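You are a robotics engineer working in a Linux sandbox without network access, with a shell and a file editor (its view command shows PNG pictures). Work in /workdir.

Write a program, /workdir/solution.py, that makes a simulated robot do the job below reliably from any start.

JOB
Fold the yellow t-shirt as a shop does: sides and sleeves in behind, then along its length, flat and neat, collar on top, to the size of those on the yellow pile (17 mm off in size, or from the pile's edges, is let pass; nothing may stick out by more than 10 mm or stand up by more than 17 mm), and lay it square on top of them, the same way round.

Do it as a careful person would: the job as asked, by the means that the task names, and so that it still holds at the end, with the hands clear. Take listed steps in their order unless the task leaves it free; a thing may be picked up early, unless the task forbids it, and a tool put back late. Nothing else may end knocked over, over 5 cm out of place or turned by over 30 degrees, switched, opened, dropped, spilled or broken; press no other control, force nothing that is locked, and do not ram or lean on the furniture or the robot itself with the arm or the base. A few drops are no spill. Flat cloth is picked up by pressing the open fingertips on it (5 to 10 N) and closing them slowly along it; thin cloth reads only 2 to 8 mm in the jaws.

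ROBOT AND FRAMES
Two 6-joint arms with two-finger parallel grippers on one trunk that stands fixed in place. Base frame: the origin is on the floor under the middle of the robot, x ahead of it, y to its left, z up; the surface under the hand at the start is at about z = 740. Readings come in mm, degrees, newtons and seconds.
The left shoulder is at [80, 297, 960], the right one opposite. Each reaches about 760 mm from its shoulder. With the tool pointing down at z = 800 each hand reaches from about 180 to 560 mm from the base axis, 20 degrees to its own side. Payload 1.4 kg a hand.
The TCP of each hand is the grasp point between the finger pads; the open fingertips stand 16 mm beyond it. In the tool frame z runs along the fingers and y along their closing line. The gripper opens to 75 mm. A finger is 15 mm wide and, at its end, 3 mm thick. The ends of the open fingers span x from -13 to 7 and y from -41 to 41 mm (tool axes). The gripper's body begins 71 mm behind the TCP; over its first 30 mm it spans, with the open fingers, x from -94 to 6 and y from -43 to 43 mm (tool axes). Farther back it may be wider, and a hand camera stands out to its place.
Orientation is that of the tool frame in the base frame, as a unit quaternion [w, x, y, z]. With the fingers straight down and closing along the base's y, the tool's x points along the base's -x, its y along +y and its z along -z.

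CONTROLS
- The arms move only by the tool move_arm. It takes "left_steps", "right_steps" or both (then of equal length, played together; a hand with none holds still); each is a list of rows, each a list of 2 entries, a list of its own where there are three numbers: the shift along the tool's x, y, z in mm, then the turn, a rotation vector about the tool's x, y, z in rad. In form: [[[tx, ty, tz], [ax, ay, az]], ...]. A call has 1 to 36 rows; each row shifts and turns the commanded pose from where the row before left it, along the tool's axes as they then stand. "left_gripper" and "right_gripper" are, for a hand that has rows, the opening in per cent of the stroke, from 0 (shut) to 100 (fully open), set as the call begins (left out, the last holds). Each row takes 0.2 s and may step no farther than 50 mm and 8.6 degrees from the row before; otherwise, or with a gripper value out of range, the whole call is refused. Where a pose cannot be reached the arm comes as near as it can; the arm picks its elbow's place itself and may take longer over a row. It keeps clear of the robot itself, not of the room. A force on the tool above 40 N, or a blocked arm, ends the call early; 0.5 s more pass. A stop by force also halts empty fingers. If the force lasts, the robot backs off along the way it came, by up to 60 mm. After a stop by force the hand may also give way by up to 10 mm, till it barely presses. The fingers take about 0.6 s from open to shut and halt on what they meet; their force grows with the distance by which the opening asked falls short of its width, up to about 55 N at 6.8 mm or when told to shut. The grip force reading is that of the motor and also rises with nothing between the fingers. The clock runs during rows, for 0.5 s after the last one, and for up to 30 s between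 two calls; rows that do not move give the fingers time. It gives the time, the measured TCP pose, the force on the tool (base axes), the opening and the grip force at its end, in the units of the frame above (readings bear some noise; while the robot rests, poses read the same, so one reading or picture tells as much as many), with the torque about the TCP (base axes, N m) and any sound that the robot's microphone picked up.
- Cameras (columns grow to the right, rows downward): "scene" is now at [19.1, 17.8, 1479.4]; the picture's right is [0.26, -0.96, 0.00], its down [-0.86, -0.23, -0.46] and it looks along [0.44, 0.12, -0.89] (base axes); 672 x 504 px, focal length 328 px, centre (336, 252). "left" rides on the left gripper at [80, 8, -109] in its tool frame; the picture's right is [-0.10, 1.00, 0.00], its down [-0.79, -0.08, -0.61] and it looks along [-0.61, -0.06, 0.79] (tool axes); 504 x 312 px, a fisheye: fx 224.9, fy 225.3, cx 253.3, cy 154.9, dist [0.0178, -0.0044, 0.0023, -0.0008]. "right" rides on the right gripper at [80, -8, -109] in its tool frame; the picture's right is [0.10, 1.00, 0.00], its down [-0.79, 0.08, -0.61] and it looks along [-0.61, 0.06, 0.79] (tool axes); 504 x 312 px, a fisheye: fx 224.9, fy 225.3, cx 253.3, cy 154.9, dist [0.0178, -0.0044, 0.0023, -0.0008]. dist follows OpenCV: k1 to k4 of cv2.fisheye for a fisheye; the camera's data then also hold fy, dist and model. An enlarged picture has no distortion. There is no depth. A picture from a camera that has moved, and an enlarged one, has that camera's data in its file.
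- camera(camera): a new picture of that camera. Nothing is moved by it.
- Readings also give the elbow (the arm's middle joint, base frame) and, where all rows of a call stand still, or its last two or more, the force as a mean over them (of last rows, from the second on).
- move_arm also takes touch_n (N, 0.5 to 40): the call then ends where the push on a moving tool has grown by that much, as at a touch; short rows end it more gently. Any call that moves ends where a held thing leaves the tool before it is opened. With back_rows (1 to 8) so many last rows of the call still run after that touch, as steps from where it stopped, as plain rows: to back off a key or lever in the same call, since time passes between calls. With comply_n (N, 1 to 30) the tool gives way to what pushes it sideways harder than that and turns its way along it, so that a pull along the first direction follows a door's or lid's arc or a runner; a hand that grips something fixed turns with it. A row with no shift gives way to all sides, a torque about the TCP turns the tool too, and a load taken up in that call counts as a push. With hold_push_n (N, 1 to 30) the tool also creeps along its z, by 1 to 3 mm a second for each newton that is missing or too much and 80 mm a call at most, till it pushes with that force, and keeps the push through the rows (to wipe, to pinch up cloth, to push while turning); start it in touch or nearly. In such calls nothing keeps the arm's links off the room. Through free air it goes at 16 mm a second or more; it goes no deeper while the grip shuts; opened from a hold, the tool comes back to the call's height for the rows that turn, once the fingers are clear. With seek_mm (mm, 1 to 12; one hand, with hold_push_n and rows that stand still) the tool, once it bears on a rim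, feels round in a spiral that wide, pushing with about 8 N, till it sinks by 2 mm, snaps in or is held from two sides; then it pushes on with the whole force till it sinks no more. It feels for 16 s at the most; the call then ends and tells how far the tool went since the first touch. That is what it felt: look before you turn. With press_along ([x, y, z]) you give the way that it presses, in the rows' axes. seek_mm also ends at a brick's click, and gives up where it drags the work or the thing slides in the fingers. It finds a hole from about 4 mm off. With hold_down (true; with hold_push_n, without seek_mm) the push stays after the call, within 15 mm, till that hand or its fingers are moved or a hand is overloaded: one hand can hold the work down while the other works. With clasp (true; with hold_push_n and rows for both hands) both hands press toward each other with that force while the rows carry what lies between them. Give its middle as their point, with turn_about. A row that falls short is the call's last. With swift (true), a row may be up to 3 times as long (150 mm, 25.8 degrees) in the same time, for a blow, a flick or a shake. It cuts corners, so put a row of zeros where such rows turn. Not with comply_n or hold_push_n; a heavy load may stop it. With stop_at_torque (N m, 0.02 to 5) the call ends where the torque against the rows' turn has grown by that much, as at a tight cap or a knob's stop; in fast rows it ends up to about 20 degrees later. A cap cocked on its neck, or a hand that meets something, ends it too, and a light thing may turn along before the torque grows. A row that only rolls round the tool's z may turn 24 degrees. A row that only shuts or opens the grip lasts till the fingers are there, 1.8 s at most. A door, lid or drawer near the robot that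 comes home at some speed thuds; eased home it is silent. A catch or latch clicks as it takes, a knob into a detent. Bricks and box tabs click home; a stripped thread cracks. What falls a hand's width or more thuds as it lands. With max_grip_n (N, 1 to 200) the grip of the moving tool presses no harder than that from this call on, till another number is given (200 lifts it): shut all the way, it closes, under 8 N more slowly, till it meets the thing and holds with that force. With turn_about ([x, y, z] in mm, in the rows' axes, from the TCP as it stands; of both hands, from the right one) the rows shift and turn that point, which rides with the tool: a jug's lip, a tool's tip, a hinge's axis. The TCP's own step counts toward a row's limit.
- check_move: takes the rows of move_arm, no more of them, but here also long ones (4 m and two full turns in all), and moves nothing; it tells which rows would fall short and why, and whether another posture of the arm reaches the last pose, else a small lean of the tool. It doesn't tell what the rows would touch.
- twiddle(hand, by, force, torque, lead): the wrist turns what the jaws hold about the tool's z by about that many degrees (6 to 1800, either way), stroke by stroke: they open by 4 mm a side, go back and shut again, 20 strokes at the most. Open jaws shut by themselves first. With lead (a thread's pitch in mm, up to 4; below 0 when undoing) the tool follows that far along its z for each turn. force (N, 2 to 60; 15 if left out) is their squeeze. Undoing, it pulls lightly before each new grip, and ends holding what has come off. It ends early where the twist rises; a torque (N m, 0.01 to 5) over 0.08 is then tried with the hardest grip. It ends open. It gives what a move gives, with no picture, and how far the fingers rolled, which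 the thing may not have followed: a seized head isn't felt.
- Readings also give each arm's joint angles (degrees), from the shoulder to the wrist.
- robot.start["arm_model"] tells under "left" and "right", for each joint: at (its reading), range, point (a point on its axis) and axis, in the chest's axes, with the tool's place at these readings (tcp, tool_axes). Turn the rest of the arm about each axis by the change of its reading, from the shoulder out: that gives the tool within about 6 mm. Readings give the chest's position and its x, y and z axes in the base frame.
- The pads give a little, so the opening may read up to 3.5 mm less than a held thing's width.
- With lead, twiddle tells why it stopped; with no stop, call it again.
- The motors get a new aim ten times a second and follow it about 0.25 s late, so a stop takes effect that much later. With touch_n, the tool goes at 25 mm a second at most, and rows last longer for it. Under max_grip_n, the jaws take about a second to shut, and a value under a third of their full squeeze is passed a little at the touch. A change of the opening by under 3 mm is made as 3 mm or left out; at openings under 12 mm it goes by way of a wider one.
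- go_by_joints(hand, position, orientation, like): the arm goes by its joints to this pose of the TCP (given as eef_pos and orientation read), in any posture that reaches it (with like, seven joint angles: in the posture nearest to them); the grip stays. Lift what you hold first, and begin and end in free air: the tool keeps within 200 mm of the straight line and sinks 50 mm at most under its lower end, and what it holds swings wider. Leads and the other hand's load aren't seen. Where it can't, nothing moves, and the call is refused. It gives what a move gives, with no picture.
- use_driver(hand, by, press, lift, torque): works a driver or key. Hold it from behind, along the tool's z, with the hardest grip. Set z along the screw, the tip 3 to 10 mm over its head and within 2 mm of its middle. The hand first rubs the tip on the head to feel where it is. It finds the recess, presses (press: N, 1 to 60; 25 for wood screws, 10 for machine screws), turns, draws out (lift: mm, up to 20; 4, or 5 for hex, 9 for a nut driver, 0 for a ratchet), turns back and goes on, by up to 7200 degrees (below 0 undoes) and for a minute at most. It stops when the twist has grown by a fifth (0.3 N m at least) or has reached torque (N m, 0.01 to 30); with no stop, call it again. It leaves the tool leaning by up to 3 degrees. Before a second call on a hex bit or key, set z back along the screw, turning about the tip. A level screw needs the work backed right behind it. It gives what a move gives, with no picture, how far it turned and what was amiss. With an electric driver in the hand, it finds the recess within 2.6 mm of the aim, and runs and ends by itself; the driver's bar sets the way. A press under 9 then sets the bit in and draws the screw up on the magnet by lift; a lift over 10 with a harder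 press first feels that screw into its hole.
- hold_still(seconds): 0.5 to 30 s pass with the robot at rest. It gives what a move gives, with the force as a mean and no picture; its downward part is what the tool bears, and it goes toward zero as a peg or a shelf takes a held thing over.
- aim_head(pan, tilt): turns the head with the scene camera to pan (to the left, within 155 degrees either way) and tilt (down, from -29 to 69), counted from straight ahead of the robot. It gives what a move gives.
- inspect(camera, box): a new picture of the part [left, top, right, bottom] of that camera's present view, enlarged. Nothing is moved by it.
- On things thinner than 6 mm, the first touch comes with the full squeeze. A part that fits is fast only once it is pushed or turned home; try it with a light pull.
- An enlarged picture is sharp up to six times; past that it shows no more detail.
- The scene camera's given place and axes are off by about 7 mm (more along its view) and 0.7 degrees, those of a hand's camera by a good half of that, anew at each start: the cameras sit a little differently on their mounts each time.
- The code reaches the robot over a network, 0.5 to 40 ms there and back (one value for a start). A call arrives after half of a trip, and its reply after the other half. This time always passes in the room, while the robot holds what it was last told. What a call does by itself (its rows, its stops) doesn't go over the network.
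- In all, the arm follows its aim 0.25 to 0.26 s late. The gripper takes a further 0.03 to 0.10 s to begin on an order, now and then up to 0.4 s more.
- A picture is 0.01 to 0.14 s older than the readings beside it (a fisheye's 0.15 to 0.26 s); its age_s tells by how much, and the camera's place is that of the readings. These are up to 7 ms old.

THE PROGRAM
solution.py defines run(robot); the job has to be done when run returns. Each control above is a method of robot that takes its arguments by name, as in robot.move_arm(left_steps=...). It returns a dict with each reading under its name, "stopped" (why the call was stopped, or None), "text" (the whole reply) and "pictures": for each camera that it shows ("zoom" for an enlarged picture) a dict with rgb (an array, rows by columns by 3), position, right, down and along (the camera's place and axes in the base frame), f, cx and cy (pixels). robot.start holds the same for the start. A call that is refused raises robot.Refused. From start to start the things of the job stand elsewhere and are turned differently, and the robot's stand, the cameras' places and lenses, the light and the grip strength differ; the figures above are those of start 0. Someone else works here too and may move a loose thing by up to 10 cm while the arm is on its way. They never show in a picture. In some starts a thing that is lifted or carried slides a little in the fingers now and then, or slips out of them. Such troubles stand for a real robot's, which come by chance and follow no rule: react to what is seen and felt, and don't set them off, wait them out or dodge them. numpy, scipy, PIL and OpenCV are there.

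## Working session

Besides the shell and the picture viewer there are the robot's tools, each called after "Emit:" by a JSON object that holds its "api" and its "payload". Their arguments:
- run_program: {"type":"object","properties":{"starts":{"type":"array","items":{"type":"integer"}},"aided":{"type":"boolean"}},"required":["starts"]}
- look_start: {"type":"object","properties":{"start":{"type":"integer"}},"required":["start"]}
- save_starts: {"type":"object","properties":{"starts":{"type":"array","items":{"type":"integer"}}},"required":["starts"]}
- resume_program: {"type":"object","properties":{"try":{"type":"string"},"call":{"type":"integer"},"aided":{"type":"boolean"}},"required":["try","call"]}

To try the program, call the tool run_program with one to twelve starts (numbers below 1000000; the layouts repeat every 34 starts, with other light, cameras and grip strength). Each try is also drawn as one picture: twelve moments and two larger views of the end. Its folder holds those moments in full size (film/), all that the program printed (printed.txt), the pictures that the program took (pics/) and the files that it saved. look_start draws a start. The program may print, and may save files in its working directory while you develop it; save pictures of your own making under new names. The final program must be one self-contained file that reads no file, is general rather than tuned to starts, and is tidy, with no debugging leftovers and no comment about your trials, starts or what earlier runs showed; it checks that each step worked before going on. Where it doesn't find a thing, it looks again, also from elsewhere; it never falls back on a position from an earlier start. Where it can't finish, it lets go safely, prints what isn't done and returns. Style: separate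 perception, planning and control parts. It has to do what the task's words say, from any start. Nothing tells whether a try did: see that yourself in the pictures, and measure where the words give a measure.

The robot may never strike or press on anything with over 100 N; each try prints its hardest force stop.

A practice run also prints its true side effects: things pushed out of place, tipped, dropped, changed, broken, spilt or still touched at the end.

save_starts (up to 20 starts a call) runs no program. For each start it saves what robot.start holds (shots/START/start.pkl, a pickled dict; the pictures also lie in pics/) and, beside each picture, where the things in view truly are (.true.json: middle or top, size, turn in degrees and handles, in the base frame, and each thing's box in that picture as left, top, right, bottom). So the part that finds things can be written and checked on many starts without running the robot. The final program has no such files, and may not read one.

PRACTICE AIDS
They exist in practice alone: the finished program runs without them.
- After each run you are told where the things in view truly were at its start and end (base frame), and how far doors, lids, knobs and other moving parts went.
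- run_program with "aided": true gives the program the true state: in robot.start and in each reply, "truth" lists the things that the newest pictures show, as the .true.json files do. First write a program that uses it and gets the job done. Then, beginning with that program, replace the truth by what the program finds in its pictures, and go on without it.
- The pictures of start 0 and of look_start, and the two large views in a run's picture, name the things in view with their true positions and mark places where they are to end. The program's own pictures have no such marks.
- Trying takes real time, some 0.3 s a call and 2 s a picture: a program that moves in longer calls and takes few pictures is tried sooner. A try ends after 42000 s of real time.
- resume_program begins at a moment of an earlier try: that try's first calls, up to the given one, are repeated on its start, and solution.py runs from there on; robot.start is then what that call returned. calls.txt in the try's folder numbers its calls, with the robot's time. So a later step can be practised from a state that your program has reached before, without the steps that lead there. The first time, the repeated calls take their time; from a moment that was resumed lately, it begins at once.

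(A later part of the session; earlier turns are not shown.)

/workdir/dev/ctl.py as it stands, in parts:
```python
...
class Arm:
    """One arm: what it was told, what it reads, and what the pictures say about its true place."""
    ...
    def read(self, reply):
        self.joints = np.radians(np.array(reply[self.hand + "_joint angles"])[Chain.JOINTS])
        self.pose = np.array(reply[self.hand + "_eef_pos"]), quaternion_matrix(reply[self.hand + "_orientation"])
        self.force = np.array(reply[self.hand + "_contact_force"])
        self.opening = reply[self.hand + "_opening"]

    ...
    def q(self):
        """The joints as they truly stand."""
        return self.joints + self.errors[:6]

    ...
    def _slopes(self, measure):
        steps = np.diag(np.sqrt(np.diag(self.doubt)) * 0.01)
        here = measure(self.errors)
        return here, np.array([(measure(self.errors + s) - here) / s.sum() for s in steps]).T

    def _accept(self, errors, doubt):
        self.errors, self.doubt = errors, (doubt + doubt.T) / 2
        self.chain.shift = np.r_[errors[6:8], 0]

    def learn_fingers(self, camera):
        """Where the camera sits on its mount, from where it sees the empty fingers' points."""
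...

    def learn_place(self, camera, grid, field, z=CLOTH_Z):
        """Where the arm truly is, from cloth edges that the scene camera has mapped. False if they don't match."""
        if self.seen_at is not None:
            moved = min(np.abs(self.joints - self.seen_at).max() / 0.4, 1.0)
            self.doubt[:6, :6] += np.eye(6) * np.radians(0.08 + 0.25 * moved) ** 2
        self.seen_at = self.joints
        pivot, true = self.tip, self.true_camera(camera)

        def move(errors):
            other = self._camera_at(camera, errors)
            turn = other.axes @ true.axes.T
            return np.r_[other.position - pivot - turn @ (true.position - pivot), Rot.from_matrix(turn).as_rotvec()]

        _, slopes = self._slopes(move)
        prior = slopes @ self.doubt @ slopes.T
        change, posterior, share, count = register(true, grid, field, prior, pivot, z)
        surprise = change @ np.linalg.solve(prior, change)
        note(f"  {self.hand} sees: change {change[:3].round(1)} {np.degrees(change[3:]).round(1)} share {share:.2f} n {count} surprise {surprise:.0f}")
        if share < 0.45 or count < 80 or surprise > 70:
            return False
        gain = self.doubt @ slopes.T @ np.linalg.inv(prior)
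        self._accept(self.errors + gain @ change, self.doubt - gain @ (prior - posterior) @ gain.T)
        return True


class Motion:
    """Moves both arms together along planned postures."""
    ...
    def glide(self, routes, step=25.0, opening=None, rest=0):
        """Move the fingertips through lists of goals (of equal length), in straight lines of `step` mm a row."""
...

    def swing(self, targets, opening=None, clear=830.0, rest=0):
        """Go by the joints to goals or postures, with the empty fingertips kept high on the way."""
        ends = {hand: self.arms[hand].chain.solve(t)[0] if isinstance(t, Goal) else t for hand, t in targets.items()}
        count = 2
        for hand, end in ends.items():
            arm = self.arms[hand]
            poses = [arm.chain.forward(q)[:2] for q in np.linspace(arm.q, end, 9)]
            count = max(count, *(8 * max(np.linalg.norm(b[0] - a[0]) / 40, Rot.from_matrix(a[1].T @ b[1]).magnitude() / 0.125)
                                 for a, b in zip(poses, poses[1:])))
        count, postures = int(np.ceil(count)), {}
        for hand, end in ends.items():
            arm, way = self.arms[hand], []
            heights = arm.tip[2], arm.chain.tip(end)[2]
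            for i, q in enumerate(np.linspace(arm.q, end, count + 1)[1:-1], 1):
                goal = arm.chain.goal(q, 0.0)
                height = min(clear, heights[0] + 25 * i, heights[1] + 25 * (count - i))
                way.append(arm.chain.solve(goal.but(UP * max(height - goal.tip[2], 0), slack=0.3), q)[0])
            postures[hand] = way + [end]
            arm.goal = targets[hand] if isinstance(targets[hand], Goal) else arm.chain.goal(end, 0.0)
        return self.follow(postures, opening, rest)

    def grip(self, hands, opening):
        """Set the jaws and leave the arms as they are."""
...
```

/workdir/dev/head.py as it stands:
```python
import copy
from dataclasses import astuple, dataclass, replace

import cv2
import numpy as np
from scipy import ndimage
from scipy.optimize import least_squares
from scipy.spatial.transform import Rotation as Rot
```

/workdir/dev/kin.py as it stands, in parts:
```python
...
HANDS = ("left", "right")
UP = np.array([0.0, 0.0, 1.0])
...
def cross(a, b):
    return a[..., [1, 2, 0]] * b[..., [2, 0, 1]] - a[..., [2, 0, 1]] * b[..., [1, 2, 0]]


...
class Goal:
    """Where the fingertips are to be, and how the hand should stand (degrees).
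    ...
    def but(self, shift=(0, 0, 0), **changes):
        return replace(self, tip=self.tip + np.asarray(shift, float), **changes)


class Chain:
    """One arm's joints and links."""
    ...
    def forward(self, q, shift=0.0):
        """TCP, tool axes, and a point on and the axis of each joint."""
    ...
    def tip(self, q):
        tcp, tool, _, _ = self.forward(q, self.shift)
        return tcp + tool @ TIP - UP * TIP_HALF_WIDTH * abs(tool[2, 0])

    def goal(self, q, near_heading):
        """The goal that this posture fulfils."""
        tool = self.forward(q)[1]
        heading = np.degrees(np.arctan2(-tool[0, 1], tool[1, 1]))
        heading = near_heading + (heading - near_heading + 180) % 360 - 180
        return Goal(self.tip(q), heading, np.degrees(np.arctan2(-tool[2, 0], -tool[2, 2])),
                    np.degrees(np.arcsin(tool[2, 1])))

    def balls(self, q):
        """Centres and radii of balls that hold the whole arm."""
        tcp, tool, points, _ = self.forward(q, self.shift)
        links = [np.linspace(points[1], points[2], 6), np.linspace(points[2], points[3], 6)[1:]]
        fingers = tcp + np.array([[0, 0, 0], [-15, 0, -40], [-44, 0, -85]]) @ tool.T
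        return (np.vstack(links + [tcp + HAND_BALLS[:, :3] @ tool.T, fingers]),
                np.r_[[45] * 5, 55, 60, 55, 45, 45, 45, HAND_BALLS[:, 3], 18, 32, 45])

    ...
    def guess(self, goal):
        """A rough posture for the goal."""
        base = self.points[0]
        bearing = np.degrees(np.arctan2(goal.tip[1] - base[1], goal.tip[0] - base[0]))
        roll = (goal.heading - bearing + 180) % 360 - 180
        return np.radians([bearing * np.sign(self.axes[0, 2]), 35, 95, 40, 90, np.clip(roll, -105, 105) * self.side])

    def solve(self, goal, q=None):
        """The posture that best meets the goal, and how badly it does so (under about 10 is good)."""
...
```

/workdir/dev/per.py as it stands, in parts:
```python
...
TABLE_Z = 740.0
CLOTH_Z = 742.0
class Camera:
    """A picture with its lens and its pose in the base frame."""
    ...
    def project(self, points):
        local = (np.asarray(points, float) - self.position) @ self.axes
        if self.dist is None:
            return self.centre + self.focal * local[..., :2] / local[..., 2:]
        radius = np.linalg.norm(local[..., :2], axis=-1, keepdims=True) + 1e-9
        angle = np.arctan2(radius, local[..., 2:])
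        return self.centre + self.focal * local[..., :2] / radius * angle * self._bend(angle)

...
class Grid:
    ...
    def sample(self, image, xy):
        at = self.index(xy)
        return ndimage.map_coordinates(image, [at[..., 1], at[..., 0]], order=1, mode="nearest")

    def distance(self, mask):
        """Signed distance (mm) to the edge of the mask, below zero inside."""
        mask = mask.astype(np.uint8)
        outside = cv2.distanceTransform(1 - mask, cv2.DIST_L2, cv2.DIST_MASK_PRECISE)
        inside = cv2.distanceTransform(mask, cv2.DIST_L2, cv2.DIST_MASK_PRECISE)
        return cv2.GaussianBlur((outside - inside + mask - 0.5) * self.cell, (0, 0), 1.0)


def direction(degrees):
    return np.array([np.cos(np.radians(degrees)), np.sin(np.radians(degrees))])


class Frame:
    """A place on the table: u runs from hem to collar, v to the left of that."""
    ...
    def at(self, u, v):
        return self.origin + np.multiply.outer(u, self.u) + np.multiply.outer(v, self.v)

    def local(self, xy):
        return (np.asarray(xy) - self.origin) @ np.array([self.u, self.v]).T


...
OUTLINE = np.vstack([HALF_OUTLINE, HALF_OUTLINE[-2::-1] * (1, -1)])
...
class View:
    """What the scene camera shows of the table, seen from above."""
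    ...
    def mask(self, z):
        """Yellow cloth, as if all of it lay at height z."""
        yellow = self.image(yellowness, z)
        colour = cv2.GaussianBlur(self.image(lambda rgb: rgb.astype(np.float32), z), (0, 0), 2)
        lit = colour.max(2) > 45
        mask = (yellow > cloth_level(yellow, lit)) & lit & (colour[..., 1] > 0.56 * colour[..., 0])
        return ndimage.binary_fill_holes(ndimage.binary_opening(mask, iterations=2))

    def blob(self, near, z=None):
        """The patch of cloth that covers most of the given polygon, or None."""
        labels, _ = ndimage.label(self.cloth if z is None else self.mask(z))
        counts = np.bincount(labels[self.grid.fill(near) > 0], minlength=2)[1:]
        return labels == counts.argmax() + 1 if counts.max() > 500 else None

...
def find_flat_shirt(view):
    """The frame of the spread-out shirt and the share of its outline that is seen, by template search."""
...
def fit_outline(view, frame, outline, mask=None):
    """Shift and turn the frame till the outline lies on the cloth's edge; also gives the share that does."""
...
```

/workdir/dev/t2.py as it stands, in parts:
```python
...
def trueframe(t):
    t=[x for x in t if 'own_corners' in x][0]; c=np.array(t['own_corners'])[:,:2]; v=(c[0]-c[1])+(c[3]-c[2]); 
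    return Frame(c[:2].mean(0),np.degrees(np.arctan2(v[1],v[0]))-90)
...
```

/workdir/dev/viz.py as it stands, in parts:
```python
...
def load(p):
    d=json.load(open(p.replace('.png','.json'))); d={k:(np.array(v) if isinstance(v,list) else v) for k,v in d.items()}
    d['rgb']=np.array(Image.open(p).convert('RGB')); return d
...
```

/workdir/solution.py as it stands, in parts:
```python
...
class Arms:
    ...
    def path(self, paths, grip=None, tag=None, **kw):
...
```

View /tmp/a.png

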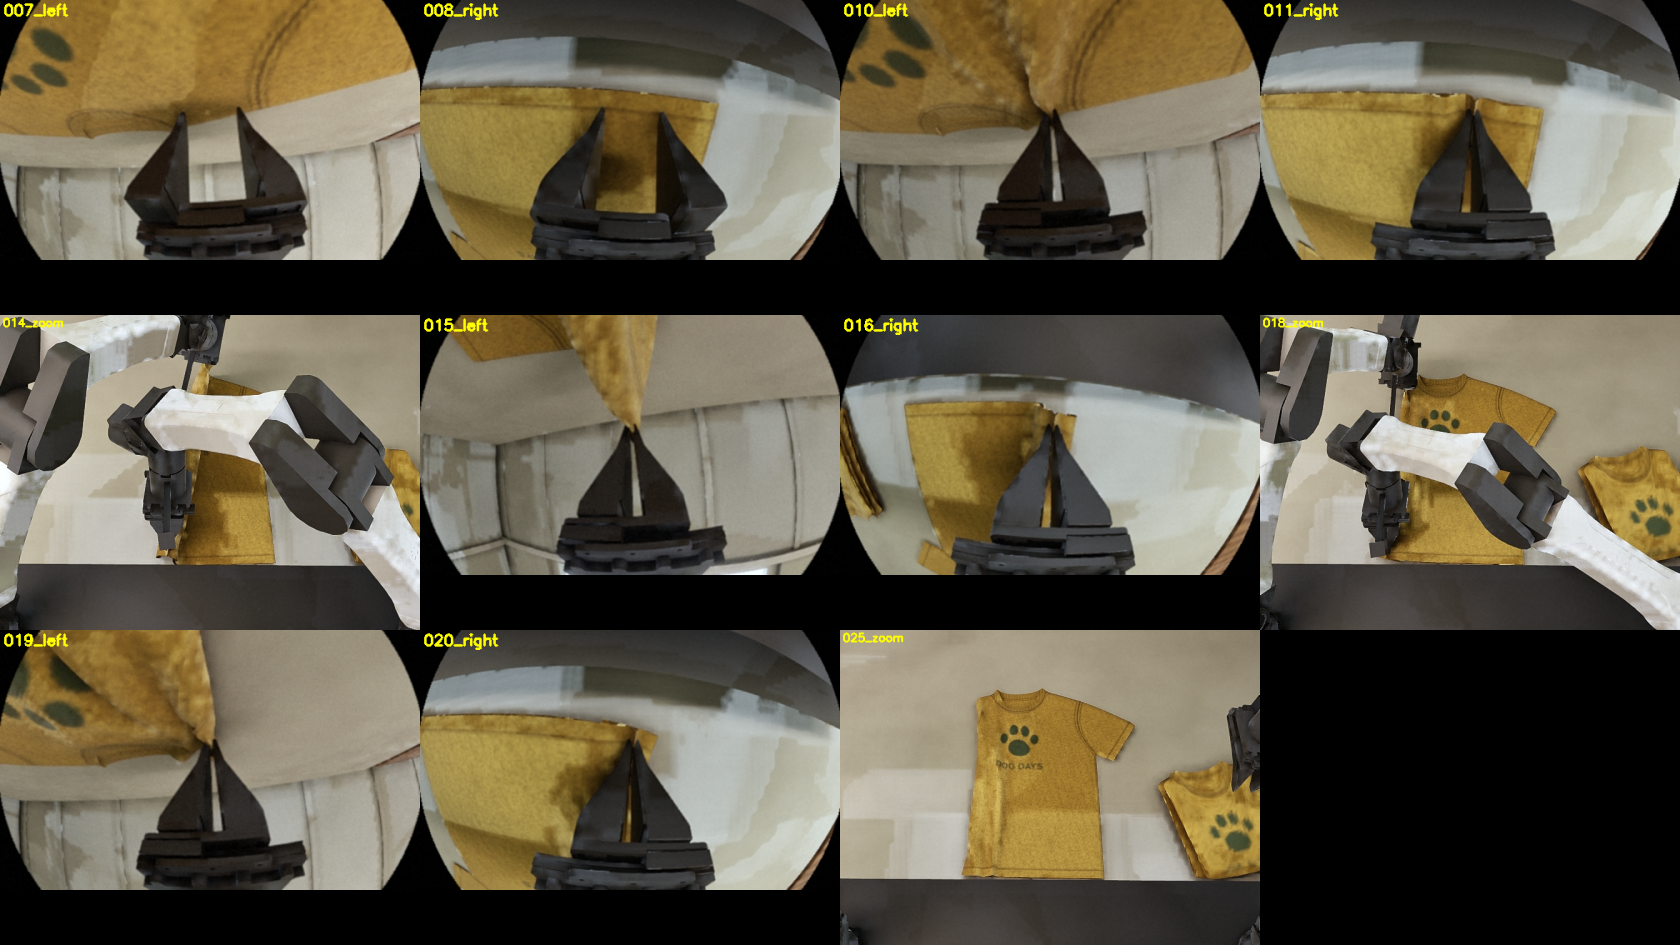

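```bash
cd /workdir/dev; cat > t6.py <<'E'
exec(open('t2.py').read().split("if __name__")[0])
import time
for s in range(34):
    T=json.load(open(f'../shots/{s}/pics/000_scene.true.json'))['things']
    F=trueframe(T)
    piles=sorted([t for t in T if t['name'].startswith('folded')],key=lambda t:-t['centre'][2])
    c=Camera(load(f'../shots/{s}/pics/000_scene.png'))
    t0=time.time(); v=View([c]); G,share=find_flat_shirt(v)
    p=piles[0] if piles else None
    print(s,F.origin.round(),round(F.angle),'| found d',(G.at(220,0)-F.at(220,0)).round(),round(G.angle-F.angle,1),round(share,2),f'{time.time()-t0:.1f}s','| pile',p and (p['centre'][:2],p['yaw']+90))
E
python3 t6.py
```

```text
0 [256. 179.] -5 | found d [-5. -9.] 0.4 0.72 0.3s | pile ([367.0, -370.0], 20.0)
1 [214.  -6.] 11 | found d [12. -8.] -0.1 0.81 0.3s | pile ([373.0, -417.0], 1.0)
2 [304.  53.] 13 | found d [10.  5.] 0.3 0.77 0.3s | pile ([404.0, -302.0], -13.0)
3 [247. -66.] 11 | found d [9. 1.] 0.3 0.61 0.3s | pile ([370.0, -378.0], 6.0)
4 [221.  38.] 7 | found d [-4.  1.] -0.0 0.65 0.3s | pile ([422.0, -376.0], 16.0)
5 [ 232. -121.] 17 | found d [-10.  -6.] 0.3 0.77 0.3s | pile ([370.0, -526.0], -18.0)
6 [235. -17.] 8 | found d [-7. 11.] 0.4 0.71 0.3s | pile ([324.0, -461.0], 28.0)
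7 [204. -24.] 4 | found d [8. 8.] -0.0 0.65 0.3s | pile ([309.0, -401.0], -27.0)
8 [285.  88.] 2 | found d [ 2. -9.] 0.5 0.75 0.3s | pile ([395.0, -349.0], 0.0)
9 [262.  -8.] 19 | found d [ 3. -4.] 0.5 0.72 0.3s | pile ([368.0, -305.0], 12.0)
10 [213.  87.] -3 | found d [8. 5.] -0.3 0.66 0.3s | pile ([317.0, -292.0], 30.0)
11 [266. -55.] 22 | found d [-1. -3.] 0.4 0.66 0.3s | pile None
12 [244.   4.] 22 | found d [0. 3.] -0.0 0.79 0.3s | pile ([365.0, -348.0], -20.0)
13 [265.  54.] 27 | found d [  7. -11.] -0.0 0.9 0.3s | pile ([319.0, -362.0], -2.0)
14 [256.  59.] -12 | found d [-4.  0.] -0.3 0.8 0.3s | pile ([275.0, -351.0], 3.0)
15 [220.  83.] -5 | found d [-7.  1.] -0.2 0.65 0.3s | pile ([363.0, -464.0], 18.0)
16 [ 279. -114.] 21 | found d [-6.  2.] -0.8 0.71 0.3s | pile ([479.0, -476.0], 14.0)
17 [247. -16.] -16 | found d [2. 2.] -0.4 0.81 0.3s | pile ([371.0, -486.0], 28.0)
18 [280. 144.] -16 | found d [ 4. -7.] 0.1 0.82 0.3s | pile ([396.0, -285.0], 4.0)
19 [262.  -4.] -6 | found d [ 0. -2.] -0.2 0.71 0.3s | pile ([380.0, -452.0], -28.0)
20 [298. -16.] 14 | found d [5. 1.] 0.7 0.8 0.3s | pile ([526.0, -349.0], -16.0)
21 [246.  -8.] -2 | found d [ 6. -3.] -0.0 0.76 0.3s | pile ([310.0, -425.0], -20.0)
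22 [319.  -5.] 26 | found d [-7. -0.] -1.7 0.54 0.3s | pile ([328.0, -383.0], 3.0)
23 [218.   8.] 5 | found d [3. 5.] 0.2 0.69 0.3s | pile ([363.0, -329.0], 2.0)
24 [289.  80.] 9 | found d [-1. 12.] 0.7 0.53 0.3s | pile None
25 [215.   3.] -3 | found d [-2.  2.] -0.2 0.72 0.3s | pile ([354.0, -352.0], -14.0)
26 [194.  42.] 0 | found d [  2. -10.] -0.5 0.87 0.3s | pile ([308.0, -332.0], 14.0)
27 [ 311. -110.] 6 | found d [  0. -16.] -0.0 0.54 0.3s | pile ([406.0, -446.0], 0.0)
28 [ 254. -114.] 22 | found d [ 7. -8.] -0.1 0.68 0.3s | pile ([313.0, -513.0], 6.0)
29 [220.  90.] -5 | found d [ 1. 15.] 0.7 0.71 0.3s | pile ([337.0, -453.0], -1.0)
30 [280. 112.] 5 | found d [ 5. 11.] 0.1 0.59 0.3s | pile ([484.0, -344.0], -20.0)
31 [239. -12.] 6 | found d [8. 0.] 0.3 0.67 0.3s | pile ([364.0, -472.0], 26.0)
32 [288. -22.] 21 | found d [-11.  12.] 0.0 0.5 0.3s | pile ([452.0, -307.0], -12.0)
33 [207. -34.] 2 | found d [-3.  6.] 0.1 0.79 0.3s | pile ([321.0, -425.0], -24.0)
```

```bash
cd /workdir/dev; sed -i 's/np.clip(roll, -105, 105) \* self.side/-np.clip(roll, -105, 105) * self.side/' kin.py
cat > t7.py <<'E'
exec(open('t2.py').read().split("if __name__")[0]+open('kin.py').read())
st=pickle.load(open('../shots/0/start.pkl','rb'))
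C={h:Chain(st,h) for h in HANDS}
def clear(qs):
    (a,ra),(b,rb)=[C[h].balls(qs[h]) for h in HANDS]
    return (np.linalg.norm(a[:,None]-b[None],axis=2)-ra[:,None]-rb[None]).min()
def fold(F,s,far):
    near='left' if far=='right' else 'right'
    P=lambda u,v,z:np.r_[F.at(u,v),740+z]
    G=[{far:Goal(P(400,94*s,0),F.angle,25),near:Goal(P(16,94*s,0),F.angle,-10)},
       {far:Goal(P(392,(94-175)*s,170),F.angle,35,slack=1),near:Goal(P(16,(94-100)*s,95),F.angle,-10,slack=1)}]
    out=[];q={h:None for h in HANDS}
    for g in G:
        m=0
        for h in HANDS:
            q[h],c=C[h].solve(g[h],q[h]); m=max(m,c)
        out.append((m,clear(q)))
    return out
if __name__=='__main__':
  for s in range(34):
    F=trueframe(json.load(open(f'../shots/{s}/pics/000_scene.true.json'))['things'])
    txt=f'{s:2d} {F.origin.round()} {F.angle:4.0f} '
    for side in (1,-1):
        for far in HANDS:
            o=fold(F,side,far); txt+=f'| {"LR"[side<0]}{far[0]} {o[0][0]:4.0f} {o[1][0]:4.0f} c{min(o[0][1],o[1][1]):4.0f} '
    print(txt)
E
python3 t7.py
```

```text
 0 [256. 179.]   -5 | Ll  429    1 c -45 | Lr 29444   15 c 127 | Rl    1    1 c  21 | Rr   99  402 c  60 
 1 [214.  -6.]   11 | Ll   64    1 c  35 | Lr  321   11 c   0 | Rl    4    0 c  42 | Rr    1    2 c -25 
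 2 [304.  53.]   13 | Ll   21    3 c  11 | Lr 33022   15 c  77 | Rl  289    9 c  14 | Rr 2662 1560 c  -2 
 3 [247. -66.]   11 | Ll   59    3 c  51 | Lr  113   10 c -17 | Rl  560    6 c  33 | Rr    1    2 c -69 
 4 [221.  38.]    7 | Ll   25    1 c  -3 | Lr 1328   13 c  -2 | Rl   79    1 c  73 | Rr    1    3 c   7 
 5 [ 232. -121.]   17 | Ll    1    3 c  27 | Lr    2    0 c -23 | Rl  407    5 c  35 | Rr   32    1 c -74 
 6 [235. -17.]    8 | Ll   35    2 c  26 | Lr  398   12 c   2 | Rl   97    4 c  34 | Rr    1    2 c -24 
 7 [204. -24.]    4 | Ll   40    2 c  28 | Lr   90    0 c  62 | Rl   43    1 c  28 | Rr    4    1 c -20 
 8 [285.  88.]    2 | Ll    2    2 c -41 | Lr 17506   14 c  26 | Rl  136   10 c  21 | Rr  240   10 c  40 
 9 [262.  -8.]   19 | Ll   73    3 c  40 | Lr 3304   15 c -15 | Rl   33    0 c  83 | Rr  123    6 c -75 
10 [213.  87.]   -3 | Ll    1    2 c -38 | Lr 1098   19 c  10 | Rl   35    0 c  28 | Rr   52    4 c  45 
11 [266. -55.]   22 | Ll    0    2 c  24 | Lr 1169   15 c -53 | Rl   97    2 c  79 | Rr   28    3 c -93 
12 [244.   4.]   22 | Ll  108    4 c  48 | Lr 3271   15 c -16 | Rl    2    0 c  70 | Rr  116    6 c -72 
13 [265.  54.]   27 | Ll  121    1 c  20 | Lr 26707   15 c  35 | Rl    1    0 c  76 | Rr 3738  499 c -35 
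14 [256.  59.]  -12 | Ll    1    2 c -70 | Lr  562    6 c  36 | Rl  352   13 c -19 | Rr   56    3 c  52 
15 [220.  83.]   -5 | Ll    0    1 c -43 | Lr  992   16 c   7 | Rl   27    0 c  25 | Rr   52    3 c  50 
16 [ 279. -114.]   21 | Ll    1    4 c  44 | Lr  171   13 c -49 | Rl 1006   11 c  27 | Rr   24    1 c -77 
17 [247. -16.]  -16 | Ll   21    5 c -41 | Lr    7    0 c  64 | Rl 3318   15 c  -5 | Rr   57    2 c  26 
18 [280. 144.]  -16 | Ll   59    1 c -79 | Lr 5221   13 c  12 | Rl    8    1 c  -8 | Rr    1    7 c  42 
19 [262.  -4.]   -6 | Ll    1    4 c -11 | Lr  347    9 c   7 | Rl 1828   14 c   0 | Rr   11    2 c  16 
20 [298. -16.]   14 | Ll    1    3 c  12 | Lr 5892   15 c   8 | Rl  884   16 c  16 | Rr  483   11 c -68 
21 [246.  -8.]   -2 | Ll    1    3 c   5 | Lr  234    7 c  10 | Rl  769   15 c   7 | Rr    5    2 c   3 
22 [319.  -5.]   26 | Ll    1    2 c  47 | Lr 21723   14 c   4 | Rl  215    5 c  57 | Rr 5759   56 c -61 
23 [218.   8.]    5 | Ll   23    1 c   9 | Lr  280    9 c  28 | Rl  100    1 c  86 | Rr    3    2 c  -3 
24 [289.  80.]    9 | Ll    8    2 c -11 | Lr 29970   15 c  44 | Rl   84    8 c   5 | Rr 1262  771 c  34 
25 [215.   3.]   -3 | Ll    4    2 c  -7 | Lr  112    1 c  93 | Rl  102    7 c  33 | Rr   22    2 c  12 
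26 [194.  42.]    0 | Ll   15    1 c -12 | Lr  221    6 c  64 | Rl  100    0 c  57 | Rr   32    2 c  29 
27 [ 311. -110.]    6 | Ll  160   30 c  47 | Lr  752   14 c -36 | Rl 23342   17 c 105 | Rr    5    2 c -71 
28 [ 254. -114.]   22 | Ll    1    3 c  38 | Lr    6    0 c -24 | Rl  333    5 c  39 | Rr   19    1 c -86 
29 [220.  90.]   -5 | Ll    0    1 c -44 | Lr 1086   17 c   9 | Rl   24    0 c  21 | Rr   60    4 c  53 
30 [280. 112.]    5 | Ll    2    1 c -34 | Lr 33563   15 c  46 | Rl   16    2 c  79 | Rr  830 1416 c  59 
31 [239. -12.]    6 | Ll   24    2 c  20 | Lr  467   13 c   8 | Rl  148    7 c  19 | Rr    1    2 c -19 
32 [288. -22.]   21 | Ll    0    2 c  20 | Lr 5267   15 c  -6 | Rl  165    4 c  57 | Rr  740   12 c -69 
33 [207. -34.]    2 | Ll   31    2 c  27 | Lr   79    0 c  53 | Rl  136    5 c  15 | Rr    5    1 c -20 
```

```bash
cd /workdir/dev
cat > mk.sh <<'E'
#!/bin/sh
cd /workdir/dev; cat head.py per.py kin.py ctl.py dbg.py "$@" > ../solution.py; python3 -m py_compile ../solution.py
E
chmod +x mk.sh
cat >> per.py <<'E'


def patch(view, mask, frame, u_range=(-60, 520), v_range=(-300, 300)):
    """The mask resampled in the frame's own axes, a millimetre a cell, with the u and v of its rows and columns."""
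    u, v = np.arange(*u_range, dtype=float), np.arange(*v_range, dtype=float)
    return view.grid.sample(mask.astype(np.float32), frame.at(*np.meshgrid(u, v, indexing="ij"))) > 0.5, u, v


def side_edge(view, mask, frame, side, u_range):
    """u and v along the cloth's left (side 1) or right (side -1) edge."""
    cells, u, v = patch(view, mask, frame, u_range)
    rows = cells.any(1)
    return u[rows], side * np.where(cells[rows], side * v, -np.inf).max(1)


def end_edge(view, mask, frame, end, v_range):
    """v and u along the cloth's collar-side (end 1) or hem-side (end -1) edge."""
    cells, u, v = patch(view, mask, frame, v_range=v_range)
    columns = cells.any(0)
    return v[columns], end * np.where(cells[:, columns].T, end * u, -np.inf).max(1)


def line_fit(x, y):
    """Slope and offset of a line through the points, little swayed by bumps."""
    fit = np.polyfit(x, y, 1)
    for _ in range(5):
        fit = np.polyfit(x, y, 1, w=1 / np.hypot(1, (y - np.polyval(fit, x)) / 3))
    return fit


def square_up(view, mask, frame, length):
    """The frame moved onto a folded piece: u along its side edges, the origin in the middle of its near end."""
    for _ in range(2):
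        left, right = (line_fit(*side_edge(view, mask, frame, side, (20, length - 45))) for side in (1, -1))
        slope, offset = (left + right) / 2
        frame = Frame(frame.at(0, offset), frame.angle + np.degrees(np.arctan(slope)))
        frame = Frame(frame.at(np.median(end_edge(view, mask, frame, -1, (-70, 70))[1]), 0), frame.angle)
    return frame
E
python3 - <<'E'
s=open('ctl.py').read()
s=s.replace('''    def swing(self, targets, opening=None, clear=830.0, rest=0):
        """Go by the joints to goals or postures, with the empty fingertips kept high on the way."""
        ends = {hand: self.arms[hand].chain.solve(t)[0] if isinstance(t, Goal) else t for hand, t in targets.items()}
        count = 2
''','''    def clearance(self, postures):
        """The least gap between the two arms (mm, reckoned with a margin) in these postures."""
        (a, a_radius), (b, b_radius) = (arm.chain.balls(postures.get(hand, arm.q)) for hand, arm in self.arms.items())
        return (np.linalg.norm(a[:, None] - b[None], axis=2) - a_radius[:, None] - b_radius[None]).min()

    def travel(self, goals, opening=None):
        """Swing to the goals together, or one arm after the other where that keeps them farther apart."""
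        ends = {hand: self.arms[hand].chain.solve(goal)[0] for hand, goal in goals.items()}

        def gap(order):
            at, least = {}, 40.0
            for hands in order:
                for share in np.linspace(0.1, 1, 10):
                    at.update({h: self.arms[h].q + share * (ends[h] - self.arms[h].q) for h in hands})
                    least = min(least, self.clearance(at))
            return least - 5 * len(order)

        order = max([[tuple(goals)]] + ([[("left",), ("right",)], [("right",), ("left",)]] if len(goals) > 1 else []), key=gap)
        note(f"  travel {order} gap {gap(order):.0f}")
        for hands in order:
            self.swing({hand: goals[hand] for hand in hands}, opening)

    def swing(self, targets, opening=None, clear=850.0, rest=0):
        """Go by the joints to goals or postures, with the empty fingertips kept high on the way."""
        ends = {hand: self.arms[hand].chain.solve(t)[0] if isinstance(t, Goal) else t for hand, t in targets.items()}
        count = 2
''')
s=s.replace('''    def learn_place(self''','''    def learn_touch(self, z):
        """The fingertips rest on something at height z."""
        def height(errors):
            return self.chain.tip(self.joints + errors[:6])[2:]

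        expected, slopes = self._slopes(height)
        spread = slopes @ self.doubt @ slopes.T + 1.5 ** 2
        gain = self.doubt @ slopes.T / spread
        note(f"  {self.hand} touch: off {expected[0] - z:.1f} sd {np.sqrt(spread[0, 0]):.1f}")
        self._accept(self.errors + gain @ (z - expected), self.doubt - gain @ slopes @ self.doubt)

    def learn_place(self''')
open('ctl.py','w').write(s)
E
cat > dbg.py <<'E'

import os, time, pickle, json
_T0 = time.time()
START = int(os.getcwd().split("start")[-1].split("_")[0]) if "start" in os.path.basename(os.getcwd()) else 0
VAR = START // 34
np.set_printoptions(precision=1, suppress=True, linewidth=170)
def note(text):
    with open("log.txt", "a") as f: f.write(text + "\n")
def state(m, tag, hands=("left", "right")):
    s = f"[{tag}] t={m.reply['t']:.1f} real={time.time()-_T0:.0f} gap={m.clearance({}):.0f}"
    for h in hands:
        a = m.arms[h]; g = a.chain.goal(a.q, a.goal.heading)
        s += f"\n    {h[0]} tip={a.tip.round(1)} e={(a.tip-a.goal.tip).round(1)} h/l/t={g.heading:.0f}/{g.lean:.0f}/{g.tilt:.0f} F={a.force} o={a.opening}"
    note(s)
def keep(name, view, frame, polys=(), z=745, u=(-60, 500), v=(-280, 280)):
    U, V = np.meshgrid(np.arange(u[1], u[0], -1.0), np.arange(v[1], v[0], -1.0), indexing="ij")
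    px = view.cameras[-1].project(np.dstack([frame.at(U, V), np.full(U.shape, z)])).astype(np.float32)
    im = cv2.remap(view.cameras[-1].rgb, px[..., 0], px[..., 1], cv2.INTER_LINEAR)
    for poly in polys:
        l = frame.local(poly)
        for a, b in zip(l, np.roll(l, -1, 0)):
            for p in np.linspace(a, b, max(2, int(np.linalg.norm(a - b) / 6))): cv2.circle(im, (int(round(v[1] - p[1])), int(round(u[1] - p[0]))), 1, (0, 0, 255), -1)
    cv2.imwrite(f"top_{name}.png", im[..., ::-1])
def rect(frame, u0, u1, half=94.5): return frame.at(np.array([u0, u0, u1, u1], float), np.array([half, -half, -half, half]))
E
cat > p5.py <<'E'

PARK = {"left": Goal(np.array([150.0, 540, 1000]), 70, 10, slack=1), "right": Goal(np.array([90.0, -540, 1000]), -82, 10, slack=1)}
def P(frame, u, v, z=0.0): return np.r_[frame.at(u, v), TABLE_Z + z]

class Job:
    def __init__(self, robot):
        self.robot, self.m = robot, Motion(robot)
        robot.aim_head(pan=-10, tilt=60)
        self.scene = None
    def zoom(self, poly, z=750):
        px = self.scene.project(np.c_[poly, np.full(len(poly), z)])
        mid, half = (px.max(0) + px.min(0)) / 2, ((px.max(0) - px.min(0)) / 2 / (4, 3)).max() * np.array([4, 3])
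        half = np.minimum(half, (336, 252)); mid = np.clip(mid, half, (672, 504) - half)
        r = self.robot.inspect(camera="scene", box=[int(x) for x in np.r_[mid - half, mid + half]])
        for t in r.get("truth", []):
            if "own_corners" in t: note("  TRUTH " + json.dumps({k: v for k, v in t.items() if k not in ("name", "box")}))
        return Camera(r["pictures"]["zoom"])
    def look(self, poly=None):
        self.m.travel(PARK)
        if self.scene is None:
            r = self.robot.camera(camera="scene"); self.truth = r.get("truth")
            self.scene = Camera(r["pictures"]["scene"])
        self.view = View([self.scene] if poly is None else [self.zoom(poly)])
        return self.view
    def calibrate(self, hands, field, z=CLOTH_Z):
        for h in hands:
            cam = Camera(self.robot.camera(camera=h)["pictures"][h]); a = self.m.arms[h]
            a.learn_fingers(cam); a.learn_place(cam, self.view.grid, field, z)
    def pinch(self, goals, field, opening=26, press=12):
        m = self.m
        m.travel({h: g.but(UP * 75) for h, g in goals.items()}, opening)
        state(m, "above", goals)
        self.calibrate(goals, field)
        m.glide({h: [g.but(UP * 30)] for h, g in goals.items()}, step=15)
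        self.calibrate(goals, field)
        state(m, "hover", goals)
        m.glide({h: [g.but(UP * -press)] for h, g in goals.items()}, step=12)
        state(m, "press", goals)
        m.grip(goals, 0)
        state(m, "shut", goals)
    def release(self, ways, opening=26):
        m = self.m
        state(m, "laid", ways)
        m.grip(ways, opening)
        m.glide({h: [m.arms[h].goal.but(w, slack=0.5)] for h, w in ways.items()}, step=25)
    def side_fold(self, F0, F1, side, far, lines, field, high=(175, 100), back=-10, keep_in=1.0):
        near = "left" if far == "right" else "right"
        us = {far: 398, near: 18}; v0 = {far: lines[0], near: lines[1]}; H = {far: high[0], near: high[1]}
        g = {far: Goal(P(F0, us[far], v0[far], 2), F0.angle, 25), near: Goal(P(F0, us[near], v0[near], 2), F0.angle, -10)}
        self.pinch(g, field)
        got = {h: F0.local(self.m.arms[h].tip[:2]) for h in g}; note(f"  got {got}")
        out = {far: 2, near: -2}
        short = {far: -7, near: 0}
        def at(F, h, inward, z, du=0, **k):
            return g[h].but(P(F, got[h][0] + out[h] + du, got[h][1] - side * inward, z) - g[h].tip, heading=F.angle, **k)
        drag = {h: side * (F0.local(F1.at(*got[h]))[1] - got[h][1]) for h in g}; note(f"  drag {drag}")
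        less = min(max(min(drag.values()) - 20, 0) * 0.6, 80)
        self.m.glide({h: [at(F0, h, H[h] * .2, H[h] * .22, slack=.3), at(F0, h, H[h] + 15 - less, H[h], short[h], slack=1)] for h in g}, step=30)
        state(self.m, "top")
        Fm = Frame(F0.origin + .3 * (F1.origin - F0.origin), F0.angle + .3 * (F1.angle - F0.angle))
        self.m.glide({h: [at(Fm, h, H[h] * .68 - less * .7, H[h] * .82, short[h], slack=1), at(F1, h, 12 - back, 25, slack=.5), at(F1, h, -back, 9, slack=.3)] for h in g}, step=25)
        self.release({h: UP * 55 + np.r_[F1.v, 0] * side * 15 for h in g})

def run(robot):
    J = Job(robot); m = J.m
    view = J.look(); F, share = find_flat_shirt(view)
    view = J.look(rect(F, -60, 500, 300)); F, share = fit_outline(view, F, OUTLINE)
    note(f"shirt {F.origin} {F.angle:.1f} {share:.2f}"); keep("0", view, F, [F.at(*OUTLINE.T)])
    top = max([t for t in J.truth if t["name"].startswith("folded")], key=lambda t: t["centre"][2])
    pile = Frame(np.array(top["centre"][:2]) - 114.5 * direction(top["yaw"] + 90), top["yaw"] + 90)
    field = view.grid.distance(view.blob(rect(F, 0, 400)))
    # first fold
    F1 = Frame((252, 20), 19)
    need = max(25 - (F.local(F1.at(u, 94))[1] - 94) for u in (18, 398))
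    F1 = Frame(F1.at(0, max(need, 0)), F1.angle); note(f"F1 {F1.origin}")
    J.side_fold(F, F1, 1, "left", (94, 92), field)
    view = J.look(rect(F1, -60, 500, 300)); mask = view.blob(rect(F1, 0, 400))
    half = np.vstack([OUTLINE[OUTLINE[:, 1] < 80], [(0, 80)]])
    F2, share = fit_outline(view, F1, np.vstack([half, [(0, 94)], [(418, 94)]])[[-1] + list(range(len(half) + 1))], mask)
    u, v = side_edge(view, mask, F2, 1, (10, 400)); line = line_fit(u, v)
    note(f"after1 shift {F1.local(F2.origin)} {F2.angle - F1.angle:.1f} share {share:.2f} edge {v[::43]}")
    keep("1", view, F2, [F2.at(*OUTLINE.T), rect(F2, 0, 418)])
    # second fold
    J.side_fold(F2, F2, -1, "left", (np.polyval(line, 398) - 189, np.polyval(line, 18) - 185), view.grid.distance(mask))
    view = J.look(rect(F2, -60, 500, 300)); mask = view.blob(rect(F2, 0, 400))
    F3 = square_up(view, mask, F2, 440)
    (ul, vl), (ur, vr) = side_edge(view, mask, F3, 1, (10, 400)), side_edge(view, mask, F3, -1, (10, 400))
    collar = end_edge(view, mask, F3, 1, (-70, 70))[1].max()
    note(f"after2 shift {F2.local(F3.origin)} {F3.angle - F2.angle:.1f} left {vl[::43]} right {vr[::43]} collar {collar}")
    keep("2", view, F3, [rect(F3, 0, 418)])
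    # length fold
    uf = collar - 232
    edge = {"left": np.interp(uf, ul, vl), "right": np.interp(uf, ur, vr)}; sg = {"left": 1, "right": -1}
    across = VAR % 2 == 0
    if across: g = {h: Goal(P(F3, uf, edge[h] - sg[h] * 16, 3), F3.angle - 90 * sg[h], 22) for h in HANDS}
    else: g = {h: Goal(P(F3, uf, edge[h] - sg[h] * 14, 3), F3.angle, 15) for h in HANDS}
    J.pinch(g, view.grid.distance(mask), opening=36 if across else 40, press=14)
    got = {h: F3.local(m.arms[h].tip[:2]) for h in g}; note(f"  got {got}")
    span = (got["left"][1] - got["right"][1]) / 2 + 1.5; mid = (got["left"][1] + got["right"][1]) / 2
    def ridge(G, u, z, **k):
        return {h: g[h].but(P(G, u, mid + sg[h] * span, z) - g[h].tip, heading=g[h].heading + G.angle - F3.angle, **k) for h in HANDS}
    def route(*rs): return {h: [r[h] for r in rs] for h in HANDS}
    mode = VAR // 2 % 3
    ang = float(np.clip(pile.angle, -10, 15))
    F4 = Frame(np.array([545, 30]) - 250 * direction(ang), ang)
    m.glide(route(ridge(F3, uf + 70, 90, slack=.5), ridge(F4, 250, 250, slack=1)), step=30)
    state(m, "top"); J.zoom(rect(F4, 100, 500, 250), 850)
    m.glide(route(ridge(F4, 215, 215, slack=1), ridge(F4, 30, 35, slack=.5), ridge(F4, 12, 14, slack=.3)), step=25)
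    J.release({h: UP * 55 - np.r_[F4.u, 0] * 15 for h in g}, 36)
    view = J.look(rect(F4, -120, 350, 240)); mask = view.blob(rect(F4, 0, 229))
    F5 = square_up(view, mask, F4, 229)
    (ul, vl), (ur, vr) = side_edge(view, mask, F5, 1, (10, 200)), side_edge(view, mask, F5, -1, (10, 200))
    collar = end_edge(view, mask, F5, 1, (-70, 70))[1].max()
    note(f"after3 shift {F4.local(F5.origin)} {F5.angle - F4.angle:.1f} left {vl[::27]} right {vr[::27]} collar {collar}")
    keep("3", view, F5, [rect(F5, 0, 229)], u=(-160, 400))
    # carry
    field = view.grid.distance(mask); h = "right"
    if mode == 0:      # fold edge, closing along u
        g = Goal(P(F5, 14, 0, 4), F5.angle + 90, 0); J.pinch({h: g}, field, 44, 14)
        def at(G, u, z, **k): return g.but(P(G, u, 0, z) - g.tip, heading=G.angle + 90, floor=TABLE_Z, **k)
        m.glide({h: [at(F5, 100, 110, slack=.2), at(F5, 190, 260, slack=.5)]}, step=30); state(m, "hang", [h]); J.zoom(rect(F5, 0, 400, 250), 850)
        m.glide({h: [at(pile, 245, 295, slack=.5)]}, step=30); J.zoom(rect(pile, -50, 350, 200), 850)
        m.glide({h: [at(pile, 215, 255, slack=.5), at(pile, 35, 80, slack=.5), at(pile, 14, 56, slack=.5)]}, step=25)
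        J.release({h: UP * 60}, 40)
    else:              # right edge, closing along v: dragged (1) or hung (2)
        g = Goal(P(F5, 108, np.interp(108, ur, vr) + 14, 4), F5.angle, 0); J.pinch({h: g}, field, 44, 14)
        def at(G, v, z, **k): return g.but(P(G, 108, v, z) - g.tip, heading=G.angle, **k)
        if mode == 1:
            m.glide({h: [at(F5, -95, 45, slack=.2), at(pile, 110, 85, slack=.2)]}, step=25); state(m, "drag", [h]); J.zoom(rect(pile, -50, 350, 300), 780)
            m.glide({h: [at(pile, -60, 80, slack=.2), at(pile, -80, 56, slack=.2)]}, step=25)
        else:
            m.glide({h: [at(F5, 0, 100, slack=.2), at(F5, 40, 225, slack=.5)]}, step=30); state(m, "hang", [h]); J.zoom(rect(F5, 0, 400, 250), 850)
            m.glide({h: [at(pile, 115, 255, slack=.5)]}, step=30); J.zoom(rect(pile, -50, 350, 200), 850)
            m.glide({h: [at(pile, 85, 215, slack=.5), at(pile, -60, 80, slack=.5), at(pile, -80, 56, slack=.5)]}, step=25)
        J.release({h: UP * 60}, 40)
    view = J.look(rect(pile, -100, 330, 220)); keep("4", view, pile, [rect(pile, 0, 229)], z=790, u=(-160, 400))
    state(m, "end")
E
./mk.sh p5.py
cat > fake.py <<'E'
"""dry run: perfect arms, still pictures"""
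import sys,os,pickle,json,numpy as np
os.makedirs('/tmp/fake_start'+sys.argv[1],exist_ok=True); os.chdir('/tmp/fake_start'+sys.argv[1]); open('log.txt','w')
exec(open('/workdir/solution.py').read())
s=int(sys.argv[1])%34
class R:
    class Refused(Exception): pass
    def __init__(self):
        self.start=pickle.load(open(f'/workdir/shots/{s}/start.pkl','rb')); self.r=dict(self.start); self.r['stopped']=None
        self.r['truth']=json.load(open(f'/workdir/shots/{s}/pics/000_scene.true.json'))['things']
        self.C={h:Chain(self.start,h) for h in HANDS}; self.q={h:self.C[h].zero.copy() for h in HANDS}; self.cmd={h:(self.C[h].tcp,self.C[h].tool) for h in HANDS}
    def aim_head(self,**k): return self.r
    def hold_still(self,**k): return self.r
    def camera(self,camera): return self.r
    def inspect(self,camera,box): return dict(self.r,pictures={'zoom':self.r['pictures']['scene']})
    def move_arm(self,**k):
        for h in HANDS:
            if h+'_steps' not in k: continue
            assert len(k[h+'_steps'])<=36
            for sh,tu in k[h+'_steps']:
                assert np.linalg.norm(sh)<=50 and np.linalg.norm(tu)<=.15
                p,T=self.cmd[h]; self.cmd[h]=p,T=p+T@sh,T@Rot.from_rotvec(tu).as_matrix()
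                for _ in range(4):
                    a,A,pts,ax=self.C[h].forward(self.q[h]); Jm=np.vstack([cross(ax,a-pts).T,ax.T*100])
                    self.q[h]=self.q[h]+np.linalg.solve(Jm.T@Jm+np.eye(6),Jm.T@np.r_[p-a,100*Rot.from_matrix(T@A.T).as_rotvec()])
            a,A,_,_=self.C[h].forward(self.q[h]); d=np.degrees(self.q[h])
            self.r[h+'_joint angles']=[d[0],d[1],0,*d[2:]]; self.r[h+'_eef_pos']=a; x=Rot.from_matrix(A).as_quat(); self.r[h+'_orientation']=[x[3],*x[:3]]
            if h+'_gripper' in k: self.r[h+'_opening']=max(k[h+'_gripper']*.75,2.5)
            n=len(k[h+'_steps'])
        self.r['t']+=n*.2+.5
        return dict(self.r)
FRICTION=FRICTION*0
Arm.learn_place=lambda *a,**k:True; Arm.learn_fingers=lambda *a,**k:None
run(R())
E
time python3 fake.py 1 && grep -v '^    [lr] ' /tmp/fake_start1/log.txt | cut -c1-150
```

```text
  travel [('left', 'right')] gap 35
  travel [('left', 'right')] gap 35
  TRUTH {"centre": [441.0, 38.0, 742.0], "corners": [[182.0, 157.0, 742.0], [246.0, -170.0, 742.0], [602.0, -187.0, 743.0], [505.0, 308.0, 743.0]], "t
shirt [225.6 -13.7] 11.0 0.81
F1 [252.  20.]
  travel [('left', 'right')] gap 35
[above] t=13.4 real=1 gap=87
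  hard goal right 46 [  62.   46.   84.   58.   68. -110.]
[hover] t=15.1 real=1 gap=51
  hard goal right 55 [  60.   52.   85.   53.   65. -110.]
[press] t=16.4 real=1 gap=57
[shut] t=17.1 real=1 gap=57
  got {'left': array([397.8,  93.6]), 'right': array([18., 92.])}
  drag {'left': np.float64(82.8272565937755), 'right': np.float64(29.68913472516904)}
[top] t=19.4 real=1 gap=67
  hard goal right 15 [  64.   56.   70.   64.   74. -110.]
[laid] t=22.5 real=1 gap=56
  travel [('left', 'right')] gap 35
  TRUTH {"centre": [441.0, 38.0, 742.0], "corners": [[182.0, 157.0, 742.0], [246.0, -170.0, 742.0], [602.0, -187.0, 743.0], [505.0, 308.0, 743.0]], "t
after1 shift [-27.7  48.6] -8.5 share 0.57 edge [ 90.  94.  93.  95.  94.  94. 145. 172. 162.  91.]
  travel [('left', 'right')] gap 35
[above] t=38.4 real=2 gap=85
[hover] t=39.5 real=2 gap=80
[press] t=40.8 real=2 gap=72
[shut] t=41.5 real=2 gap=72
  got {'left': array([398. , -46.5]), 'right': array([  18.1, -101.8])}
  drag {'left': np.float64(5.684341886080802e-14), 'right': np.float64(1.4210854715202004e-14)}
[top] t=43.8 real=2 gap=103
[laid] t=46.7 real=2 gap=70
  travel [('left', 'right')] gap 35
  TRUTH {"centre": [441.0, 38.0, 742.0], "corners": [[182.0, 157.0, 742.0], [246.0, -170.0, 742.0], [602.0, -187.0, 743.0], [505.0, 308.0, 743.0]], "t
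after2 shift [ -0.5 -93.2] 11.0 left [ 56. 180. 172. 163. 156. 147. 138. 184. 200. 182.] right [-150. -157. -166. -173. -177. -173. -138. -159. -223. 
  travel [('left', 'right')] gap 35
[above] t=58.9 real=3 gap=209
[hover] t=60.0 real=3 gap=219
[press] t=61.3 real=3 gap=212
[shut] t=62.0 real=3 gap=212
  got {'left': array([220., 131.]), 'right': array([ 220.4, -156.5])}
[top] t=64.9 real=3 gap=190
  TRUTH {"centre": [441.0, 38.0, 742.0], "corners": [[182.0, 157.0, 742.0], [246.0, -170.0, 742.0], [602.0, -187.0, 743.0], [505.0, 308.0, 743.0]], "t
[laid] t=68.4 real=3 gap=177
  travel [('left', 'right')] gap 35
  TRUTH {"centre": [441.0, 38.0, 742.0], "corners": [[182.0, 157.0, 742.0], [246.0, -170.0, 742.0], [602.0, -187.0, 743.0], [505.0, 308.0, 743.0]], "t
after3 shift [-72.9 -38.5] 9.7 left [160. 166. 165. 166. 166. 165. 165. 166.] right [-165. -166. -166. -165. -166. -166. -166. -166.] collar 446.0
  travel [('right',)] gap 35
[above] t=79.6 real=4 gap=232
[hover] t=80.7 real=4 gap=244
[press] t=82.0 real=4 gap=253
[shut] t=82.7 real=4 gap=253
[hang] t=85.4 real=4 gap=323
  TRUTH {"centre": [441.0, 38.0, 742.0], "corners": [[182.0, 157.0, 742.0], [246.0, -170.0, 742.0], [602.0, -187.0, 743.0], [505.0, 308.0, 743.0]], "t
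  TRUTH {"centre": [441.0, 38.0, 742.0], "corners": [[182.0, 157.0, 742.0], [246.0, -170.0, 742.0], [602.0, -187.0, 743.0], [505.0, 308.0, 743.0]], "t
[laid] t=92.2 real=4 gap=505
  travel [('left', 'right')] gap 35
  TRUTH {"centre": [441.0, 38.0, 742.0], "corners": [[182.0, 157.0, 742.0], [246.0, -170.0, 742.0], [602.0, -187.0, 743.0], [505.0, 308.0, 743.0]], "t
[end] t=99.5 real=4 gap=481
real	0m5.043s
user	0m4.707s
sys	0m0.344s
```

```bash
cd /workdir/dev; cat > t8.py <<'E'
exec(open('t2.py').read().split("if __name__")[0]+open('kin.py').read())
st=pickle.load(open('../shots/0/start.pkl','rb'))
for h in HANDS:
    C=Chain(st,h); print(h,np.degrees(C.zero),C.axes.round(2).tolist())
    for q in ([0,35,95,40,90,0],[30,35,95,40,90,0],[0,35,95,40,90,30],[0,35,95,40,110,0],[0,35,95,60,90,0]):
        print(q,C.goal(np.radians(q),0))
E
python3 t8.py
```

```text
left [ 7.9  2.3 99.7 77.5 89.8  7.5] [[0.0, 0.0, -1.0], [0.14, 0.99, 0.0], [0.14, 0.99, 0.0], [0.14, 0.99, 0.0], [0.99, -0.14, 0.01], [-0.01, 0.01, 1.0]]
[0, 35, 95, 40, 90, 0] Goal(tip=array([460.6, 300.1, 803.6]), heading=np.float64(-0.023093186834444168), lean=np.float64(9.92468711671158), tilt=np.float64(-0.03163914528666029), slack=0.0, floor=740.0)
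[30, 35, 95, 40, 90, 0] Goal(tip=array([407. ,  99.7, 803.6]), heading=np.float64(-30.023093186834444), lean=np.float64(9.92468711671158), tilt=np.float64(-0.03163914528666029), slack=0.0, floor=740.0)
[0, 35, 95, 40, 90, 30] Goal(tip=array([466.2, 279. , 804.8]), heading=np.float64(29.59913703203847), lean=np.float64(8.609706537977454), tilt=np.float64(-5.01353674463211), slack=0.0, floor=740.0)
[0, 35, 95, 40, 110, 0] Goal(tip=array([458.7, 362.5, 814.4]), heading=np.float64(3.588870166615976), lean=np.float64(10.533872013650928), tilt=np.float64(19.65258059022272), slack=0.0, floor=740.0)
[0, 35, 95, 60, 90, 0] Goal(tip=array([371.6, 300. , 818.2]), heading=np.float64(-0.009169763049641233), lean=np.float64(-10.075311592322487), tilt=np.float64(-0.04732452599109836), slack=0.0, floor=740.0)
right [45.6 19.4 82.2 77.6 91.  44.7] [[0.0, 0.0, 1.0], [-0.71, 0.7, 0.0], [-0.71, 0.7, 0.0], [-0.71, 0.7, 0.0], [-0.7, -0.71, -0.01], [0.02, -0.0, -1.0]]
[0, 35, 95, 40, 90, 0] Goal(tip=array([ 461.1, -299.8,  803.7]), heading=np.float64(0.0438702837984124), lean=np.float64(9.968950980173553), tilt=np.float64(-0.0026736704028674217), slack=0.0, floor=740.0)
[30, 35, 95, 40, 90, 0] Goal(tip=array([407.2, -99.4, 803.7]), heading=np.float64(30.043870283798412), lean=np.float64(9.968950980173553), tilt=np.float64(-0.0026736704028674217), slack=0.0, floor=740.0)
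[0, 35, 95, 40, 90, 30] Goal(tip=array([ 466.6, -278.9,  804.8]), heading=np.float64(-29.57748293284675), lean=np.float64(8.651461515209585), tilt=np.float64(4.9797979023006524), slack=0.0, floor=740.0)
[0, 35, 95, 40, 110, 0] Goal(tip=array([ 459.2, -362.2,  814.5]), heading=np.float64(-3.571184696907096), lean=np.float64(10.586742707826762), tilt=np.float64(-19.686419631105124), slack=0.0, floor=740.0)
[0, 35, 95, 60, 90, 0] Goal(tip=array([ 372. , -299.8,  818.2]), heading=np.float64(0.043369379789510276), lean=np.float64(-10.031047366960937), tilt=np.float64(0.005514438434653197), slack=0.0, floor=740.0)
```

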